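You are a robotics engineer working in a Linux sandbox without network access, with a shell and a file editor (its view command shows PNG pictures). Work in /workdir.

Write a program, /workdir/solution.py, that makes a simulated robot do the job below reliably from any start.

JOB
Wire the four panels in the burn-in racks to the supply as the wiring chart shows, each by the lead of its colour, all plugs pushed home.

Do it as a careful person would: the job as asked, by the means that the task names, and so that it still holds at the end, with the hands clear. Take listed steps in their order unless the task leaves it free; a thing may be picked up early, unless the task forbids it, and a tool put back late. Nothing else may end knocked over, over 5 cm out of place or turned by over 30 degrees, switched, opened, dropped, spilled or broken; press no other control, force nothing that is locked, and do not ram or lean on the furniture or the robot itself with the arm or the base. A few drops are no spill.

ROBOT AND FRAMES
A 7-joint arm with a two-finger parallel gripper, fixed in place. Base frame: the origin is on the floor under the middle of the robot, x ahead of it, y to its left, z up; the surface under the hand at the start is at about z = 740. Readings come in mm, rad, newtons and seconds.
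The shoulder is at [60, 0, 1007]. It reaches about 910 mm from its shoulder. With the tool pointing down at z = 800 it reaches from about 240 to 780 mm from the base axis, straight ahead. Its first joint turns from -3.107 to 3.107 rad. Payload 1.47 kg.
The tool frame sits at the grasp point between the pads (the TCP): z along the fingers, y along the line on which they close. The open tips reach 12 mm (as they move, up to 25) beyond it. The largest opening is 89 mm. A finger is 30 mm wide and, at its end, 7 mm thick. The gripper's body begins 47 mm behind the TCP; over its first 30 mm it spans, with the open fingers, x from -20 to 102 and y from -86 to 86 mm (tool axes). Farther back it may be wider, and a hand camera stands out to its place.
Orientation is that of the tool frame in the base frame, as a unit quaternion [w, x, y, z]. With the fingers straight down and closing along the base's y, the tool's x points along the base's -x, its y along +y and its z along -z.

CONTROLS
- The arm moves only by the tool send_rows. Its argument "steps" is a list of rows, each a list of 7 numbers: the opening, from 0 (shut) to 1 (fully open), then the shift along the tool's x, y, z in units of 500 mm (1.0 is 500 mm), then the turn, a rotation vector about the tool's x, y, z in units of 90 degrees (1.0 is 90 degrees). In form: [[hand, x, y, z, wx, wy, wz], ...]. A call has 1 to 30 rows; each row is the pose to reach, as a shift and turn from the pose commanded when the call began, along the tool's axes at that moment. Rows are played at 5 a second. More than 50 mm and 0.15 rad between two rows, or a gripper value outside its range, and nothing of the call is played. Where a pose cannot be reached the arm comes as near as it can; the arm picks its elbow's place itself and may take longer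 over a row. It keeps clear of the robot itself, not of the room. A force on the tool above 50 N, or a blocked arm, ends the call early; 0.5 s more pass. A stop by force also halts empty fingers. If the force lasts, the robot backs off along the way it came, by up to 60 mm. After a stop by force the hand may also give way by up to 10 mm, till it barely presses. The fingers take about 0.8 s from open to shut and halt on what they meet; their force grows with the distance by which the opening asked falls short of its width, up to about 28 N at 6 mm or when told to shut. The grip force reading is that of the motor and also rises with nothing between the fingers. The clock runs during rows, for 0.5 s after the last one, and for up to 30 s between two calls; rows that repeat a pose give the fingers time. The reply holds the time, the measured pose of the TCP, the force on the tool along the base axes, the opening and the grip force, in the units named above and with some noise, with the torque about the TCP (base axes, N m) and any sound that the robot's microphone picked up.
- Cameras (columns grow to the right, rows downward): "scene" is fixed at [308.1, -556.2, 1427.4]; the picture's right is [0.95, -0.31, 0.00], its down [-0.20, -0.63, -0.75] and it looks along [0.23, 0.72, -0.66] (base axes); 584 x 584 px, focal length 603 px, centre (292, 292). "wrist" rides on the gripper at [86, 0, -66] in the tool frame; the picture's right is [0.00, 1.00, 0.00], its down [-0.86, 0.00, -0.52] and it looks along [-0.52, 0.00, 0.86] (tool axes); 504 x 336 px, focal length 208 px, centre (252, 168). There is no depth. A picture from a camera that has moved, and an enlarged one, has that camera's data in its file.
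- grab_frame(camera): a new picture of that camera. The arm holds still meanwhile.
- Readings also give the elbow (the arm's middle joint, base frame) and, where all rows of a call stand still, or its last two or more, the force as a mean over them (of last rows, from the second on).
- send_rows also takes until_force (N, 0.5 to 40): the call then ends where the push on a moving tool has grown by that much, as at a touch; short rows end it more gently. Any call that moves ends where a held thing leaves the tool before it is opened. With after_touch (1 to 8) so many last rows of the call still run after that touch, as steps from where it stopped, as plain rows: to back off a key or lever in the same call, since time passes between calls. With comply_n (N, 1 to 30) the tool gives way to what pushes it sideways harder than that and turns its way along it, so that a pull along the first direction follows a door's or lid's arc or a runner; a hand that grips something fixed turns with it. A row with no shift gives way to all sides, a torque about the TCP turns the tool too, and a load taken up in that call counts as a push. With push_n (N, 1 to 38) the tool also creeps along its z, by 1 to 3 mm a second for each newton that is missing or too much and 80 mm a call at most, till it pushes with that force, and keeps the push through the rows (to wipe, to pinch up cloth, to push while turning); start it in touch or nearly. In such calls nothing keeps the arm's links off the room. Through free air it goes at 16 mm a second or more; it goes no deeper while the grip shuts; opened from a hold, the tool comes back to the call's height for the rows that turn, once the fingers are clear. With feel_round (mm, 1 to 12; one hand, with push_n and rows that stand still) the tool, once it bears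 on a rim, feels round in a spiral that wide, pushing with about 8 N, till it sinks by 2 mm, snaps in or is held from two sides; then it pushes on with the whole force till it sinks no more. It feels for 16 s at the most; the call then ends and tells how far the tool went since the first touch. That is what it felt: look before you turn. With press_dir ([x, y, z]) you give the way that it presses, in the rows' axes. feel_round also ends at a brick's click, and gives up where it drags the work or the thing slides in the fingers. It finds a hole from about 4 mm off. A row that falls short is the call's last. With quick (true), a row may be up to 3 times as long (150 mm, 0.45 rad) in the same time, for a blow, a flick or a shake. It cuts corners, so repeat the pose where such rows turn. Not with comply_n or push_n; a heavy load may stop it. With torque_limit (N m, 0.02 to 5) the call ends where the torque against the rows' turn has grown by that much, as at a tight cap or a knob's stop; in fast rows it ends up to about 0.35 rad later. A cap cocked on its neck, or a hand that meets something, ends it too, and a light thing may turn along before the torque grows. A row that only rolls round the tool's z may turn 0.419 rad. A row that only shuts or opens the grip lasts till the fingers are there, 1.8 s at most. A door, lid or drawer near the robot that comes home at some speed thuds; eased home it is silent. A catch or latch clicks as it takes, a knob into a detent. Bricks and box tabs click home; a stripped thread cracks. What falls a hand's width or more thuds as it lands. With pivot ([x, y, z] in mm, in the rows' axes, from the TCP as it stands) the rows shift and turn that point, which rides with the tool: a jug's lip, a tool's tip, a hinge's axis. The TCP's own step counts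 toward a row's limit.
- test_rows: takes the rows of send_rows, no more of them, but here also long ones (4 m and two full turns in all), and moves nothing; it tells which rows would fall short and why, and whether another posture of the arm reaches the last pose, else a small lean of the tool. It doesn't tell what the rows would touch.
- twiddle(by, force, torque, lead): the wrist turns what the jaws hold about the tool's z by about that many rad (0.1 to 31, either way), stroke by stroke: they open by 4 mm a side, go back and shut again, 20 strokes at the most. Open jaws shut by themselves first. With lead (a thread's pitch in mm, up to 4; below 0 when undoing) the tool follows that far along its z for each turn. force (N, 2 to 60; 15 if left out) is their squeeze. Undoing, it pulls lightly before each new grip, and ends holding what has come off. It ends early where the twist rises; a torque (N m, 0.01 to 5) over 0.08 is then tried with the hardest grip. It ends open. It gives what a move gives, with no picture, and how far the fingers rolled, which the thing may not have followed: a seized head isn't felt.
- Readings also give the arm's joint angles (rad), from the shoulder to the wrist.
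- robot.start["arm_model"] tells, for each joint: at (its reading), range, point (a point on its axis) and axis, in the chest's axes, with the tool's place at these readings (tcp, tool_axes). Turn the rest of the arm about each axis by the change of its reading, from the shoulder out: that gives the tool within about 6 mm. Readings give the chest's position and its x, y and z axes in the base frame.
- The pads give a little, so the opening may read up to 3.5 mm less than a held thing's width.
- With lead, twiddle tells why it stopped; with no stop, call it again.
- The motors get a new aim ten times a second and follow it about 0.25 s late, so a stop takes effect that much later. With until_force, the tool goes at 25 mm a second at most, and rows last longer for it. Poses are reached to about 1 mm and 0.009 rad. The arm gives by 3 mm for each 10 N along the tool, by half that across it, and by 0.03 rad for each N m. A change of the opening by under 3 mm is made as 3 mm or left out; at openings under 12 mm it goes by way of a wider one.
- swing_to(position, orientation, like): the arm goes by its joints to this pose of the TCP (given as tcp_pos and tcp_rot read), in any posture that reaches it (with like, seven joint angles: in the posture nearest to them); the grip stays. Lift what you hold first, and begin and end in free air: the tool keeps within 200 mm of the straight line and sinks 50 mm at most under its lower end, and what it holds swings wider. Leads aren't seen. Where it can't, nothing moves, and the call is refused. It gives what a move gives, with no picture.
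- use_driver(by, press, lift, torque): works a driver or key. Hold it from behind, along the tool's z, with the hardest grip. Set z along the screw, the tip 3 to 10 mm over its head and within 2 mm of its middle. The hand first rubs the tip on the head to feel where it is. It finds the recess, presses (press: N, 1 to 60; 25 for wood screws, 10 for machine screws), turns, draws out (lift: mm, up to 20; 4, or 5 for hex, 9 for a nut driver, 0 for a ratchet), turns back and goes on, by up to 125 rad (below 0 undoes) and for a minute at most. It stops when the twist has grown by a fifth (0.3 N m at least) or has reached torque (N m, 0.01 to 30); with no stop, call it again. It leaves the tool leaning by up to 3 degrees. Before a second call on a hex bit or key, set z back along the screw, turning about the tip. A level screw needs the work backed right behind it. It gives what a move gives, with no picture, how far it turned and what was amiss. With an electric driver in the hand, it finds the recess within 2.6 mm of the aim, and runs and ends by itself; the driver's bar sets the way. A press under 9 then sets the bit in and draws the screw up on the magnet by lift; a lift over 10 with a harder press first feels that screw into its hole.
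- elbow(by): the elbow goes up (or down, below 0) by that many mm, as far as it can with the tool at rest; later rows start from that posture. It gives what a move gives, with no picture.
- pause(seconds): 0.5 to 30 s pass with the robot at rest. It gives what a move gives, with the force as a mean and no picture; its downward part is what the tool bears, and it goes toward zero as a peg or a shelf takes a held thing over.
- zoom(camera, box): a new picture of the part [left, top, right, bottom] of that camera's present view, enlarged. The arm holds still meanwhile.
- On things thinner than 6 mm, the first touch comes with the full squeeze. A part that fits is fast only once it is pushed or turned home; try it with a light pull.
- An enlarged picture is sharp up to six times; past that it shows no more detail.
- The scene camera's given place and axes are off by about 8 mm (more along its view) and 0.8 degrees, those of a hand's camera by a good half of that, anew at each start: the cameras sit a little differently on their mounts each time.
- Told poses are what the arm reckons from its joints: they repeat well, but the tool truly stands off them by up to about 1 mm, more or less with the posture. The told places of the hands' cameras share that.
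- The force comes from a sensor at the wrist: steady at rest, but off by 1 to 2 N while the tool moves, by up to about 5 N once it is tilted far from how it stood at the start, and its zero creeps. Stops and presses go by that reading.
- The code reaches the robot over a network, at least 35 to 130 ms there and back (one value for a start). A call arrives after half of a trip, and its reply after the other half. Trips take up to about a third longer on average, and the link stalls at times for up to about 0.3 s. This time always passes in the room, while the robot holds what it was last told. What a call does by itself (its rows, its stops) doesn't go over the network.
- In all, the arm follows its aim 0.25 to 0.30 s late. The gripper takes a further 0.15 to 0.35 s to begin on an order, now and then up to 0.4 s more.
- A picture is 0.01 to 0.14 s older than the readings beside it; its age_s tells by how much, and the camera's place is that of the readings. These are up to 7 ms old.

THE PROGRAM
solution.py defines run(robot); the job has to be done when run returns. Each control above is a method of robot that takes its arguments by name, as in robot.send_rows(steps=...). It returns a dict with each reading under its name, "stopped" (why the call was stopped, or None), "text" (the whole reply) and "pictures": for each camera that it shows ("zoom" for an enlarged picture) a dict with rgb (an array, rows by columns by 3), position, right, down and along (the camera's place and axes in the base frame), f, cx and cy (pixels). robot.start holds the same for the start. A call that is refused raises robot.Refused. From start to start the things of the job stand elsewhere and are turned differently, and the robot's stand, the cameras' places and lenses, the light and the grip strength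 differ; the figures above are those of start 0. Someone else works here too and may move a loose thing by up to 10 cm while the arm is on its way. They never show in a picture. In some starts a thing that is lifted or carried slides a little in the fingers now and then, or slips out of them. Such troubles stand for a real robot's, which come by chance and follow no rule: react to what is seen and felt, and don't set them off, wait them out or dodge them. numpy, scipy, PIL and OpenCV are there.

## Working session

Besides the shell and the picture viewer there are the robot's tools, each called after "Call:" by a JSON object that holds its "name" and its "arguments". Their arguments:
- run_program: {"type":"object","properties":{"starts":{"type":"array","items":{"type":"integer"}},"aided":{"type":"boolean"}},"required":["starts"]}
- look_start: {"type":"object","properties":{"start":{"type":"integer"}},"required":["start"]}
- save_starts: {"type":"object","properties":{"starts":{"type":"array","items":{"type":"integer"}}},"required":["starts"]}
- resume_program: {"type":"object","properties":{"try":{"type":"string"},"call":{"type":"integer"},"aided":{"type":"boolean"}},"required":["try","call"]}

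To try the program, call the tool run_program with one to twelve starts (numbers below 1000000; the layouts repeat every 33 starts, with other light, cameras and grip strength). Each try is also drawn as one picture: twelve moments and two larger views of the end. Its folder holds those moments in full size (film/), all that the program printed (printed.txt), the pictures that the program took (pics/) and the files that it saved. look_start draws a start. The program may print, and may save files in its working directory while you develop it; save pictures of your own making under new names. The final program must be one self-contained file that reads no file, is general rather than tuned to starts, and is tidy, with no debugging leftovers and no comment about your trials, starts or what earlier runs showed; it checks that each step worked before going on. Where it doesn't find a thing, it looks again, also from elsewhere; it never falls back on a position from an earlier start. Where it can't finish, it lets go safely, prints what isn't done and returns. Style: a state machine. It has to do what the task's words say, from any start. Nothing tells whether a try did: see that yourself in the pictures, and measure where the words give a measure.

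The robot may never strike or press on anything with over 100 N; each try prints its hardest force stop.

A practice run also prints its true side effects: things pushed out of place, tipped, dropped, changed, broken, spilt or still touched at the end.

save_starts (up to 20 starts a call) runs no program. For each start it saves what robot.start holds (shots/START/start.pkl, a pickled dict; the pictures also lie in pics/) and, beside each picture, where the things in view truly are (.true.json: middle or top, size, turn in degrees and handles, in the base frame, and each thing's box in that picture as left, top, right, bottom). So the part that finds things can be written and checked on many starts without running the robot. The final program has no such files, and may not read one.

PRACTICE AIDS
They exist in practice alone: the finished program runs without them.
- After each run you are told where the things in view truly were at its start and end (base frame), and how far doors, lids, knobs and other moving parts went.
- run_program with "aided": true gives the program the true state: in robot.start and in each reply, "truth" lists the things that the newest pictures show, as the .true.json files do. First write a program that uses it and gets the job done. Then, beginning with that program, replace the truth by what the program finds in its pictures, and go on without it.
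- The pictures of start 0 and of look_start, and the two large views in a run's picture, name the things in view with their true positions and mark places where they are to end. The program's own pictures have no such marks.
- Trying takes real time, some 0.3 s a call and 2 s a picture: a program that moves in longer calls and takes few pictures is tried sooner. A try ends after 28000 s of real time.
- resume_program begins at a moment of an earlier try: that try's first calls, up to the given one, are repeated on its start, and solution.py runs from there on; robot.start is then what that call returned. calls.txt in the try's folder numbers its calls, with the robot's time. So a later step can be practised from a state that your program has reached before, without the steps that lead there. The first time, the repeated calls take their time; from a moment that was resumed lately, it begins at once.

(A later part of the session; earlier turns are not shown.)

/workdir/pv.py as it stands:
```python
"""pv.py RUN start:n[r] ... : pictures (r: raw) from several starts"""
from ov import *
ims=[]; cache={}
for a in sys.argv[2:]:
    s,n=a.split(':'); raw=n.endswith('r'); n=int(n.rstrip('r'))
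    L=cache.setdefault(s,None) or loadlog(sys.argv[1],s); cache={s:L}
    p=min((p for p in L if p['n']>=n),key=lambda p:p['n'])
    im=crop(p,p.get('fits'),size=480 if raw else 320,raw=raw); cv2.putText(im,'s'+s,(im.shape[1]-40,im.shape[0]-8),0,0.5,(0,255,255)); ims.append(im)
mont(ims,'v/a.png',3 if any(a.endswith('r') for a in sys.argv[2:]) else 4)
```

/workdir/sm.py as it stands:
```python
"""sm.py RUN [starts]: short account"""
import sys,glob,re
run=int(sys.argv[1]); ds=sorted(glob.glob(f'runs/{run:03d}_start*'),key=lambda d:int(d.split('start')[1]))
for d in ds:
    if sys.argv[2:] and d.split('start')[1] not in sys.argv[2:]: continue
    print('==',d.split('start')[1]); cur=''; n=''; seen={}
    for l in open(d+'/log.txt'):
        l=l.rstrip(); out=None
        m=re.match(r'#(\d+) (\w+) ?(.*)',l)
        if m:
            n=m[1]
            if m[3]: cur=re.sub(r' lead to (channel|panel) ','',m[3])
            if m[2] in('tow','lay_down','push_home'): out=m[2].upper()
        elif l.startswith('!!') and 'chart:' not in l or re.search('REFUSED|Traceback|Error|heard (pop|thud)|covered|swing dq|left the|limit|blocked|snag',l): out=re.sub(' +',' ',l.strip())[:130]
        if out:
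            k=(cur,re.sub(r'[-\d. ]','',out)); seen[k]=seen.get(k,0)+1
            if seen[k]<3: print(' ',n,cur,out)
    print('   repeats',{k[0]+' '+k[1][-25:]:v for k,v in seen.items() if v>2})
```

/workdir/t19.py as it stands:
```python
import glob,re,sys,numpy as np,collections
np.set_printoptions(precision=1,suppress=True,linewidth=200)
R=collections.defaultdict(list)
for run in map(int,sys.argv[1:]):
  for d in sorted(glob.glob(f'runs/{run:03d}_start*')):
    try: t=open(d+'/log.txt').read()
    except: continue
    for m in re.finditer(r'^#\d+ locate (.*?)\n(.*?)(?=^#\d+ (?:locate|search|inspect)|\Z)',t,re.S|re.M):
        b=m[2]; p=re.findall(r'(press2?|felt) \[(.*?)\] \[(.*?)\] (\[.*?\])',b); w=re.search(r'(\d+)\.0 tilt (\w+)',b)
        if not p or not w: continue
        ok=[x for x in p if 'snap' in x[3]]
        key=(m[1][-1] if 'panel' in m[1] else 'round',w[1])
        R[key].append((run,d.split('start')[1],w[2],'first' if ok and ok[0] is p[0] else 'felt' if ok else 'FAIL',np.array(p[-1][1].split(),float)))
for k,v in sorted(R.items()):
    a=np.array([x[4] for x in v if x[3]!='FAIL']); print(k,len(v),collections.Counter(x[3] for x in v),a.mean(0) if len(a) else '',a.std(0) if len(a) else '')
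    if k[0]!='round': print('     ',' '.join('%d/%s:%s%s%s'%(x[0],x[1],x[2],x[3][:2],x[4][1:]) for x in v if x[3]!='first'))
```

Call:
{"name": "run_program", "arguments": {"starts": [0,2,4,8,9,11,12,13], "aided": true}}

```text
start 0: the program ran to its end; ended at 641 s after 473 calls; force stops 0; side effects: none; picture: runs/029_start0/film.png
truly, at the start (base frame, mm): red test lead middle [572.0, 33.0, 742.0]; flat red plug middle [533.0, -225.0, 746.0], turned -122.0 degrees; round red plug middle [609.0, 292.0, 746.0], turned -7.0 degrees; yellow test lead middle [483.0, 270.0, 742.0]; flat yellow plug middle [524.0, 527.0, 746.0], turned -150.0 degrees; round yellow plug middle [442.0, 11.0, 746.0], turned -7.0 degrees; blue test lead middle [481.0, 99.0, 742.0]; flat blue plug middle [430.0, -157.0, 746.0], turned -135.0 degrees; round blue plug middle [532.0, 356.0, 746.0], turned -10.0 degrees; white test lead middle [595.0, 208.0, 743.0]; flat white plug middle [567.0, 464.0, 746.0], turned 15.0 degrees; round white plug middle [677.0, -38.0, 746.0], turned -160.0 degrees
truly, at the end (base frame, mm): red test lead middle [611.0, 34.0, 791.0]; flat red plug middle [685.0, -125.0, 790.0], turned 90.0 degrees; round red plug middle [642.0, 58.0, 780.0], turned -89.0 degrees; yellow test lead middle [606.0, 296.0, 792.0]; flat yellow plug middle [685.0, 485.0, 789.0], turned 91.0 degrees; round yellow plug middle [642.0, 106.0, 780.0], turned 97.0 degrees; blue test lead middle [607.0, -14.0, 787.0]; flat blue plug middle [683.0, -206.0, 790.0], turned 89.0 degrees; round blue plug middle [642.0, 154.0, 780.0], turned -89.0 degrees; white test lead middle [598.0, 249.0, 786.0]; flat white plug middle [685.0, 403.0, 789.0], turned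 90.0 degrees; round white plug middle [642.0, 202.0, 780.0], turned -87.0 degrees
done 8 fails [0, 0, 0, 0, 0, 2, 0, 0] calls 472 clock 640.9 cpu 26

start 2: the program ran to its end; ended at 579 s after 441 calls; force stops 1, the hardest at 50 N; side effects: none; picture: runs/029_start2/film.png
truly, at the start (base frame, mm): red test lead middle [439.0, 38.0, 742.0]; flat red plug middle [447.0, -223.0, 746.0], turned -104.0 degrees; round red plug middle [430.0, 300.0, 746.0], turned 4.0 degrees; yellow test lead middle [474.0, 180.0, 742.0]; flat yellow plug middle [462.0, 439.0, 746.0], turned -102.0 degrees; round yellow plug middle [497.0, -79.0, 746.0], turned 5.0 degrees; blue test lead middle [538.0, 97.0, 743.0]; flat blue plug middle [518.0, -155.0, 746.0], turned -82.0 degrees; round blue plug middle [542.0, 344.0, 746.0], turned 12.0 degrees; white test lead middle [554.0, 182.0, 742.0]; flat white plug middle [550.0, 443.0, 746.0], turned -103.0 degrees; round white plug middle [559.0, -80.0, 746.0], turned 3.0 degrees; terminal block middle [513.0, -568.0, 764.0], turned -90.0 degrees
truly, at the end (base frame, mm): red test lead middle [569.0, -119.0, 785.0]; flat red plug middle [685.0, -175.0, 789.0], turned 90.0 degrees; round red plug middle [642.0, 8.0, 780.0], turned -80.0 degrees; yellow test lead middle [610.0, 249.0, 790.0]; flat yellow plug middle [686.0, 435.0, 789.0], turned 91.0 degrees; round yellow plug middle [642.0, 56.0, 780.0], turned 102.0 degrees; blue test lead middle [619.0, -54.0, 786.0]; flat blue plug middle [685.0, -256.0, 790.0], turned 91.0 degrees; round blue plug middle [642.0, 104.0, 780.0], turned -80.0 degrees; white test lead middle [585.0, 219.0, 778.0]; flat white plug middle [685.0, 353.0, 789.0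], turned 91.0 degrees; round white plug middle [642.0, 152.0, 780.0], turned 88.0 degrees; wiring chart middle [887.0, 80.0, 908.0], turned -93.0 degrees
done 8 fails [0, 0, 0, 0, 0, 1, 0, 1] calls 441 clock 578.4 cpu 23

start 4: the program ran to its end; ended at 538 s after 415 calls; force stops 0; side effects: none; picture: runs/029_start4/film.png
truly, at the start (base frame, mm): red test lead middle [494.0, -10.0, 743.0]; flat red plug middle [543.0, -266.0, 746.0], turned 102.0 degrees; round red plug middle [454.0, 247.0, 746.0], turned 0.0 degrees; yellow test lead middle [479.0, 66.0, 742.0]; flat yellow plug middle [494.0, 326.0, 746.0], turned -115.0 degrees; round yellow plug middle [471.0, -195.0, 746.0], turned -1.0 degrees; blue test lead middle [520.0, 163.0, 744.0]; flat blue plug middle [550.0, -95.0, 747.0], turned 12.0 degrees; round blue plug middle [517.0, 425.0, 746.0], turned -179.0 degrees; white test lead middle [575.0, 216.0, 742.0]; flat white plug middle [565.0, 476.0, 746.0], turned -116.0 degrees; round white plug middle [585.0, -46.0, 746.0], turned 4.0 degrees
truly, at the end (base frame, mm): red test lead middle [582.0, 7.0, 800.0]; flat red plug middle [685.0, -124.0, 789.0], turned 90.0 degrees; round red plug middle [642.0, 58.0, 780.0], turned 93.0 degrees; yellow test lead middle [606.0, 288.0, 806.0]; flat yellow plug middle [685.0, 485.0, 789.0], turned 90.0 degrees; round yellow plug middle [642.0, 106.0, 780.0], turned 102.0 degrees; blue test lead middle [595.0, -26.0, 797.0]; flat blue plug middle [685.0, -207.0, 789.0], turned 89.0 degrees; round blue plug middle [642.0, 154.0, 780.0], turned 90.0 degrees; white test lead middle [600.0, 248.0, 792.0]; flat white plug middle [685.0, 403.0, 789.0], turned 90.0 degrees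; round white plug middle [642.0, 202.0, 780.0], turned 84.0 degrees
done 8 fails [0, 0, 0, 0, 0, 2, 0, 0] calls 415 clock 538.1 cpu 22

start 8: the program ran to its end; ended at 1004 s after 761 calls; force stops 0; side effects: burn white lead a is still touched; picture: runs/029_start8/film.png
truly, at the start (base frame, mm): red test lead middle [461.0, 91.0, 742.0]; flat red plug middle [478.0, -169.0, 746.0], turned -102.0 degrees; round red plug middle [443.0, 353.0, 746.0], turned 6.0 degrees; yellow test lead middle [555.0, 288.0, 743.0]; flat yellow plug middle [497.0, 541.0, 746.0], turned -76.0 degrees; round yellow plug middle [614.0, 33.0, 746.0], turned 13.0 degrees; blue test lead middle [563.0, 44.0, 743.0]; flat blue plug middle [542.0, -216.0, 746.0], turned -116.0 degrees; round blue plug middle [585.0, 305.0, 746.0], turned -1.0 degrees; white test lead middle [559.0, 172.0, 743.0]; flat white plug middle [565.0, 431.0, 746.0], turned -122.0 degrees; round white plug middle [563.0, -89.0, 746.0], turned -14.0 degrees; wiring chart middle [885.0, 120.0, 908.0], turned -91.0 degrees
truly, at the end (base frame, mm): red test lead middle [487.0, 169.0, 754.0]; flat red plug middle [385.0, 71.0, 746.0], turned -178.0 degrees; yellow test lead middle [609.0, 292.0, 786.0]; flat yellow plug middle [686.0, 485.0, 789.0], turned -90.0 degrees; blue test lead middle [521.0, 58.0, 744.0]; white test lead middle [526.0, 201.0, 758.0]; flat white plug middle [564.0, 384.0, 785.0], turned -175.0 degrees; wiring chart middle [885.0, 120.0, 908.0], turned -91.0 degrees
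done 4 fails [10, 14, 1, 0, 4, 0, 1, 0] calls 760 clock 1004.2 cpu 68

start 9: the program ran to its end; ended at 609 s after 462 calls; force stops 0; side effects: none; picture: runs/029_start9/film.png
truly, at the start (base frame, mm): red test lead middle [520.0, -35.0, 744.0]; flat red plug middle [455.0, -284.0, 746.0], turned -144.0 degrees; round red plug middle [593.0, 216.0, 746.0], turned -46.0 degrees; yellow test lead middle [485.0, 209.0, 742.0]; flat yellow plug middle [526.0, 466.0, 746.0], turned -150.0 degrees; round yellow plug middle [444.0, -50.0, 746.0], turned -8.0 degrees; blue test lead middle [512.0, 27.0, 742.0]; flat blue plug middle [518.0, -232.0, 746.0], turned -81.0 degrees; round blue plug middle [508.0, 288.0, 746.0], turned 3.0 degrees; white test lead middle [581.0, 166.0, 742.0]; flat white plug middle [567.0, 426.0, 746.0], turned 85.0 degrees; round white plug middle [597.0, -96.0, 746.0], turned 5.0 degrees
truly, at the end (base frame, mm): red test lead middle [589.0, -43.0, 789.0]; flat red plug middle [685.0, -175.0, 789.0], turned 90.0 degrees; round red plug middle [642.0, 9.0, 780.0], turned -97.0 degrees; yellow test lead middle [612.0, 243.0, 787.0]; flat yellow plug middle [685.0, 435.0, 789.0], turned 91.0 degrees; round yellow plug middle [642.0, 56.0, 780.0], turned 97.0 degrees; blue test lead middle [594.0, -80.0, 782.0]; flat blue plug middle [685.0, -256.0, 789.0], turned 89.0 degrees; round blue plug middle [642.0, 104.0, 780.0], turned -81.0 degrees; white test lead middle [613.0, 193.0, 785.0]; flat white plug middle [685.0, 353.0, 790.0], turned 89.0 degrees; round white plug middle [642.0, 151.0, 780.0], turned 98.0 degrees; terminal block middle [513.0, -568.0, 764.0], turned -90.0 degrees; striped relay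 middle [565.0, -566.0, 764.0], turned -90.0 degrees; heat sink middle [617.0, -570.0, 775.0], turned -90.0 degrees; pink kitting pad middle [565.0, -618.0, 749.0], turned -90.0 degrees
done 8 fails [0, 0, 0, 0, 0, 0, 0, 2] calls 462 clock 608.5 cpu 25

start 11: the program ran to its end; ended at 559 s after 436 calls; force stops 0; side effects: none; picture: runs/029_start11/film.png
truly, at the start (base frame, mm): red test lead middle [418.0, 145.0, 742.0]; flat red plug middle [376.0, -113.0, 746.0], turned -116.0 degrees; round red plug middle [460.0, 403.0, 746.0], turned -7.0 degrees; yellow test lead middle [461.0, 219.0, 742.0]; flat yellow plug middle [487.0, 479.0, 746.0], turned -148.0 degrees; round yellow plug middle [435.0, -42.0, 746.0], turned -4.0 degrees; blue test lead middle [504.0, 91.0, 742.0]; flat blue plug middle [490.0, -169.0, 746.0], turned -129.0 degrees; round blue plug middle [519.0, 353.0, 746.0], turned -2.0 degrees; white test lead middle [587.0, 225.0, 742.0]; flat white plug middle [531.0, 479.0, 746.0], turned -106.0 degrees; round white plug middle [644.0, -32.0, 746.0], turned 14.0 degrees
truly, at the end (base frame, mm): red test lead middle [584.0, 9.0, 798.0]; flat red plug middle [685.0, -123.0, 790.0], turned 90.0 degrees; round red plug middle [642.0, 58.0, 780.0], turned -87.0 degrees; yellow test lead middle [607.0, 306.0, 782.0]; flat yellow plug middle [685.0, 485.0, 789.0], turned 91.0 degrees; round yellow plug middle [642.0, 106.0, 780.0], turned 94.0 degrees; blue test lead middle [599.0, -22.0, 784.0]; flat blue plug middle [685.0, -207.0, 789.0], turned 90.0 degrees; round blue plug middle [642.0, 154.0, 780.0], turned -72.0 degrees; white test lead middle [611.0, 248.0, 783.0]; wiring chart middle [894.0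, 130.0, 908.0], turned -90.0 degrees
done 8 fails [0, 0, 1, 0, 0, 0, 0, 1] calls 436 clock 559.0 cpu 24

start 12: the program ran to its end; ended at 550 s after 421 calls; force stops 1, the hardest at 50 N; side effects: none; picture: runs/029_start12/film.png
truly, at the start (base frame, mm): red test lead middle [426.0, 78.0, 742.0]; flat red plug middle [463.0, -180.0, 746.0], turned -98.0 degrees; round red plug middle [389.0, 337.0, 746.0], turned 10.0 degrees; yellow test lead middle [523.0, -2.0, 743.0]; flat yellow plug middle [582.0, 251.0, 746.0], turned -88.0 degrees; round yellow plug middle [467.0, -257.0, 746.0], turned -9.0 degrees; blue test lead middle [527.0, -32.0, 742.0]; flat blue plug middle [529.0, -291.0, 746.0], turned -94.0 degrees; round blue plug middle [522.0, 228.0, 746.0], turned 3.0 degrees; white test lead middle [546.0, 187.0, 743.0]; flat white plug middle [523.0, 445.0, 746.0], turned -88.0 degrees; round white plug middle [553.0, -72.0, 746.0], turned -13.0 degrees
truly, at the end (base frame, mm): red test lead middle [566.0, -111.0, 790.0]; flat red plug middle [685.0, -175.0, 789.0], turned 89.0 degrees; round red plug middle [642.0, 8.0, 780.0], turned -88.0 degrees; yellow test lead middle [620.0, 246.0, 781.0]; flat yellow plug middle [685.0, 435.0, 790.0], turned 90.0 degrees; round yellow plug middle [642.0, 56.0, 780.0], turned 104.0 degrees; blue test lead middle [605.0, -65.0, 789.0]; flat blue plug middle [685.0, -257.0, 789.0], turned 89.0 degrees; round blue plug middle [642.0, 104.0, 780.0], turned -72.0 degrees; white test lead middle [589.0, 214.0, 776.0]; flat white plug middle [685.0, 353.0, 789.0], turned 90.0 degrees; round white plug middle [642.0, 152.0, 780.0], turned 95.0 degrees; wiring chart middle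 [887.0, 91.0, 908.0], turned -88.0 degrees
done 8 fails [0, 0, 0, 0, 0, 0, 0, 1] calls 421 clock 549.6 cpu 22

start 13: the program ran to its end; ended at 566 s after 438 calls; force stops 1, the hardest at 50 N; side effects: none; picture: runs/029_start13/film.png
truly, at the start (base frame, mm): red test lead middle [455.0, 160.0, 742.0]; flat red plug middle [454.0, -100.0, 746.0], turned -104.0 degrees; round red plug middle [423.0, 415.0, 746.0], turned 35.0 degrees; yellow test lead middle [494.0, 229.0, 743.0]; flat yellow plug middle [458.0, 485.0, 746.0], turned -91.0 degrees; round yellow plug middle [594.0, -2.0, 746.0], turned 18.0 degrees; blue test lead middle [494.0, 99.0, 743.0]; flat blue plug middle [493.0, -160.0, 746.0], turned -145.0 degrees; round blue plug middle [446.0, 353.0, 746.0], turned 4.0 degrees; white test lead middle [546.0, 29.0, 742.0]; flat white plug middle [567.0, 289.0, 746.0], turned -117.0 degrees; round white plug middle [523.0, -233.0, 746.0], turned -6.0 degrees; terminal block middle [513.0, -518.0, 764.0], turned -90.0 degrees; striped relay middle [565.0, -516.0, 764.0], turned -90.0 degrees
truly, at the end (base frame, mm): red test lead middle [568.0, -70.0, 788.0]; flat red plug middle [685.0, -125.0, 789.0], turned 89.0 degrees; round red plug middle [642.0, 58.0, 780.0], turned 76.0 degrees; yellow test lead middle [608.0, 303.0, 785.0]; flat yellow plug middle [685.0, 485.0, 789.0], turned 90.0 degrees; round yellow plug middle [642.0, 106.0, 780.0], turned 91.0 degrees; blue test lead middle [615.0, -13.0, 786.0]; flat blue plug middle [685.0, -206.0, 789.0], turned 90.0 degrees; round blue plug middle [642.0, 154.0, 780.0], turned -90.0 degrees; white test lead middle [604.0, 252.0, 782.0]; flat white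 plug middle [685.0, 403.0, 790.0], turned 90.0 degrees; round white plug middle [642.0, 202.0, 780.0], turned 88.0 degrees; wiring chart middle [887.0, 127.0, 908.0], turned -87.0 degrees
done 8 fails [0, 0, 0, 0, 0, 1, 0, 1] calls 438 clock 566.0 cpu 24
```

```bash
cd /workdir && cp -r src old/src_029; python sm.py 29; python t19.py 29; grep -h "   out .*panel" runs/029_start*/log.txt | awk '{printf "%s %.1f %s; ",$6,$7,$10}'
```

```text
== 0
  242 whiteB LAY_DOWN
  273 whiteB !! carry: the plug has slid in the fingers
  278 whiteB LAY_DOWN
  383 redC #389 REFUSED swing_to it found no way there; nothing moved [295.9 -37. 896.8] [-0.7 -0.6 0.3 2.8 1. 0.7 -1.2] [-1.2 -0.9 0.7 2.8 0
  428 redC #470 swing dq [ 0.4 -0. -0.4 0. 0. -0. 0. ] [-0.7 0. 0. 2.4 1.5 0.9 -2.2]
   repeats {}
== 2
  241 whiteB LAY_DOWN
  367 redC !! carry: the pose is out of reach
  367 redC LAY_DOWN
   repeats {}
== 4
  242 whiteB LAY_DOWN
  242 whiteB #244 heard thud the held thing left the tool; the commanded pose is now the measured one [0.4, 0.8, 1.0]
  242 whiteB !! lay_down: a move ended early: the held thing left the tool; the commanded pose is now the measured one
  382 redC #413 swing dq [ 0.4 0. -0.4 -0. -0. 0. 0. ] [-0.7 0. 0. 2.4 1.5 0.9 -2.2]
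   repeats {}
== 8
  49 yellow3 TOW
  49 yellow3 !! tow: the lead does not come freely
  92 blue2 #101 heard None stopped in row 1: the held thing left the tool; the commanded pose is now the measured one [-0.1, -0.2, 1.3]
  92 blue2 !! insert: the plug did not snap in; it stayed -4.7 mm short
  112 white1 !! grasp: the fingers closed to 0.0 mm
  170 yellow3 !! locate: what lies there does not look like a plug
  176 blue2 !! locate: what lies there does not look like a plug
  226 yellow3 !! grasp: the fingers closed to 9.9 mm
  247 blue2 !! locate: what lies there does not look like a plug
  259 yellow3 TOW
  292 yellow3 !! grasp: the plug has slid in the fingers
  302 yellow3 LAY_DOWN
  316 yellow3 !! grasp: the fingers closed to 0.0 mm
  334 yellow3 #343 heard None stopped in row 3: the held thing left the tool; the commanded pose is now the measured one [-0.4, 0.2, -0.4]
  334 yellow3 !! grasp: a move ended early: stopped in row 3: the held thing left the tool; the commanded pose is now the measured one
  360 yellow3 !! tow: the fingers missed the lead
  388 yellow3 #397 heard None stopped in row 4: the held thing left the tool; the commanded pose is now the measured one [-0.3, 0.1, -0.1]
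  388 yellow3 !! grasp: a move ended early: stopped in row 4: the held thing left the tool; the commanded pose is now the measured one
  510 blue2 !! locate: the plug there is the lead's other end
  525 blue2 !! locate: the plug there is the lead's other end
  620 yellowA !! grasp: something is under the fingers
  628 blueD !! locate: what lies there does not look like a plug
  645 yellowA !! grasp: something is under the fingers
  673 yellowA TOW
  694 yellowA #696 heard thud [0.3, 0.2, -0.1]
  717 yellowA #717 REFUSED swing_to it found no way there; nothing moved [429.5 294.5 927.9] [ 0.1 0.2 0.5 2.4 -2.6 0.1 2.5] [-0.8 -0.2 1.2 2.3 
  760 whiteB !! CAP
   repeats {'yellow3 TOW': 3, 'blue2 theredoesnotlooklikeaplug': 8, 'yellow3 rasp:thefingersclosedtomm': 3, "blue2 gthereisthelead'sotherend": 5, 'yellowA omethingisunderthefingers': 3}
== 9
  336 redC !! carry: the plug has slid in the fingers
  343 redC LAY_DOWN
  377 redC LAY_DOWN
   repeats {}
== 11
  123 white1 !! carry: the plug has slid in the fingers
  127 white1 LAY_DOWN
  362 redC LAY_DOWN
   repeats {}
== 12
  206 yellowA #216 heard snap stopped in row 1: the force on the tool passed its limit at 50 N (the readings are from after the stop); the comma
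  343 redC !! carry: the pose is out of reach
  343 redC LAY_DOWN
  397 redC #418 swing dq [-0.5 -0. 0.5 -0. -0. 0. 0. ] [ 0.4 0. -0.9 2.4 -2. -0.4 1.8]
   repeats {}
== 13
  239 whiteB LAY_DOWN
  277 whiteB #287 heard snap stopped in row 1: the force on the tool passed its limit at 50 N (the readings are from after the stop); the comma
  290 blueD #295 swing dq [ 0.3 0. -0.3 -0. 0. -0. -0. ] [-0. 0. -0. 2.2 -0.6 1.1 2. ]
  346 redC LAY_DOWN
  398 redC #419 swing dq [-0.3 -0. 0.3 0. 0. 0. -0. ] [-0.1 0. -0.4 2.7 -1.3 -0.6 1.1]
  398 redC #429 swing dq [ 0.4 -0. -0.4 0. 0. -0. -0. ] [-0.7 0. 0. 2.4 1.5 0.9 -2.2]
   repeats {}
('A', '12') 1 Counter({'first': 1}) [-0.3 -0.1  0.4] [0. 0. 0.]
      
('A', '15') 7 Counter({'first': 7}) [ 0.6 -0.1  0.2] [0.6 0.4 0.6]
      
('B', '12') 4 Counter({'first': 4}) [-0.3  0.2  0.4] [0.6 0.2 1.4]
      
('B', '15') 3 Counter({'first': 3}) [ 0.6 -0.4  0.1] [0.7 0.2 0.3]
      
('C', '12') 1 Counter({'first': 1}) [-2.  0.  1.] [0. 0. 0.]
      
('C', '15') 6 Counter({'first': 6}) [-0.4  0.2  0. ] [1.  0.3 0.7]
      
('D', '12') 2 Counter({'first': 1, 'felt': 1}) [-0.1  0.   0.9] [0.1 0.6 1.1]
      29/2:45fe[-0.6  2. ]
('D', '15') 5 Counter({'first': 4, 'felt': 1}) [-0.4  0.2  0.2] [0.9 0.1 0.7]
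      29/0:65fe[0.1 1.2]
('round', '12') 32 Counter({'first': 31, 'FAIL': 1}) [-0.5 -0.1  0.2] [0.8 0.3 0.5]
A 2.1 789.0]; B 1.8 789.0]; D -1.5 790.0]; C 1.7 790.0]; A 0.2 789.0]; B -0.2 790.0]; D -1.2 789.0]; C -4.8 790.0]; A 1.0 790.0]; B 0.3 789.0]; D -0.4 789.0]; C 0.2 789.0]; A 0.7 789.0]; B 1.0 790.0]; D -0.4 789.0]; C 0.3 789.0]; A 1.0 789.0]; B 0.8 789.0]; D 0.5 790.0]; C -0.5 789.0]; A -0.3 789.0]; B -0.7 789.0]; D -0.6 789.0]; C -1.7 789.0]; A 0.3 789.0]; B 0.1 790.0]; D 1.6 789.0]; C 0.5 789.0]; 
```

```bash
cd /workdir && awk '/^#49 tow/{f=1} /^#135/{f=0} f{print}' runs/029_start8/log.txt | head -44; python pv.py 29 8:50r 8:68r 8:80 8:90 8:105r 8:171r 8:177r 8:220r 8:300r
```

```text
#49 tow yellow lead to channel 3
   pinch [590.4 143.2 765.8] plug [613.1  34.1 746. ]
   to [440.  223.2 768. ] [515.  141.3 746. ]
   pinched 2.6 [590.3 142.9 765.8] 27.8
!! tow: the lead does not come freely
#66 recover 
#69 locate blue lead to channel 2
      fit#77 round 12.0 0.39 1.00 [0.3 0.4 3.3] [-0.  -0.   3.9]
      fit#77 round 12.0 0.44 1.00 [0.2 0.1 2.5] [-3.1  7.3  1.3]
      fit#77 round 12.0 0.44 1.00 [ 0.2  0.1 -0.1] [-2.8 -4.1  0.9]
      fit#77 round 12.0 0.43 1.00 [ 1.2  0.  -2.6] [  1.4 -14.    0.3]
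      fit#77 flat 15.0 0.32 1.00 [ 0.2 -0.   0.5] [-0.   0.  -0.6]
      fit#77 flat 15.0 0.33 1.00 [ 0.1 -0.1  0.5] [-3.2  0.8 -0.8]
      fit#77 flat 15.0 0.34 1.00 [ 0.  -0.  -0.7] [-0.6 -3.7  0.1]
      fit#77 flat 15.0 0.34 1.00 [ 1.2  0.  -2.9] [ -0.8 -14.5  -0.3]
      fit#77 flat 12.0 0.33 1.00 [-0.   0.2 -3.1] [0.  0.  0.5]
      fit#77 flat 12.0 0.33 1.00 [-0.3  0.1 -3. ] [-0.2  3.4  0. ]
      fit#77 flat 12.0 0.35 1.00 [ 0.3  0.9 -2.5] [-11.3  -4.1   2.9]
      fit#77 flat 12.0 0.35 1.00 [ 1.7  0.1 -4.7] [  0.9 -14.6   0.7]
   crowded
   at [577.  302.1 748.6] yaw 72 ([578.0, 302.0, 748.0], -148.0) 12.0 tilt 0
#78 grasp 
      fit#83 round 12.0 0.44 0.48 [ 0.6 -0.4  0. ] [-0.  -0.  -0.2]
      fit#88 round 12.0 0.43 0.46 [-0.9  0.2 -1.5] [-0.  -1.  -0.1]
   width 11.2
#88 carry 
      fit#91 round 12.0 0.41 0.69 [-2.5  0.5 -3.7] [ 0.   1.  -0.2]
#92 insert 
      #101 heard None stopped in row 1: the held thing left the tool; the commanded pose is now the measured one [-0.1, -0.2, 1.3]
      press [ 4.8 -1.2  4.5] [-0.  -0.1  0.2] []
!! insert: the plug did not snap in; it stayed -4.7 mm short
#102 recover 
#105 locate white lead to channel 1
      fit#111 round 12.0 0.57 1.00 [ 0.1 -0.   1.8] [-0.   0.   0.5]
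      fit#111 round 12.0 0.57 1.00 [0.1 0.1 2.2] [ 4.2  2.5 -0.4]
      fit#111 round 12.0 0.58 1.00 [ 0.1  0.  -0.7] [ 4.2 -9.4  0. ]
      fit#111 round 12.0 0.57 1.00 [ 1.3  0.  -2.9] [  3.3 -20.4   0. ]
      fit#111 flat 15.0 0.33 0.93 [-0.  -0.1  0.1] [-0.   0.   0.4]
      fit#111 flat 15.0 0.34 0.93 [-0.   0.2  0.6] [ 2.9 -0.3  0.2]
      fit#111 flat 15.0 0.34 0.97 [ 0.4  0.  -2.5] [-4.  -8.4 -0.4]
      fit#111 flat 15.0 0.31 0.93 [ 1.3  0.  -2.9] [ -0.7 -16.5   0.1]
      fit#111 flat 12.0 0.46 1.00 [-0.1  0.  -4.5] [-0. -0. -0.]
      fit#111 flat 12.0 0.45 1.00 [-0.4 -0.  -2.2] [-1.5  5.7  1. ]
      fit#111 flat 12.0 0.45 1.00 [ 0.6 -0.1 -5.1] [-1.5 -3.7  0.1]
```

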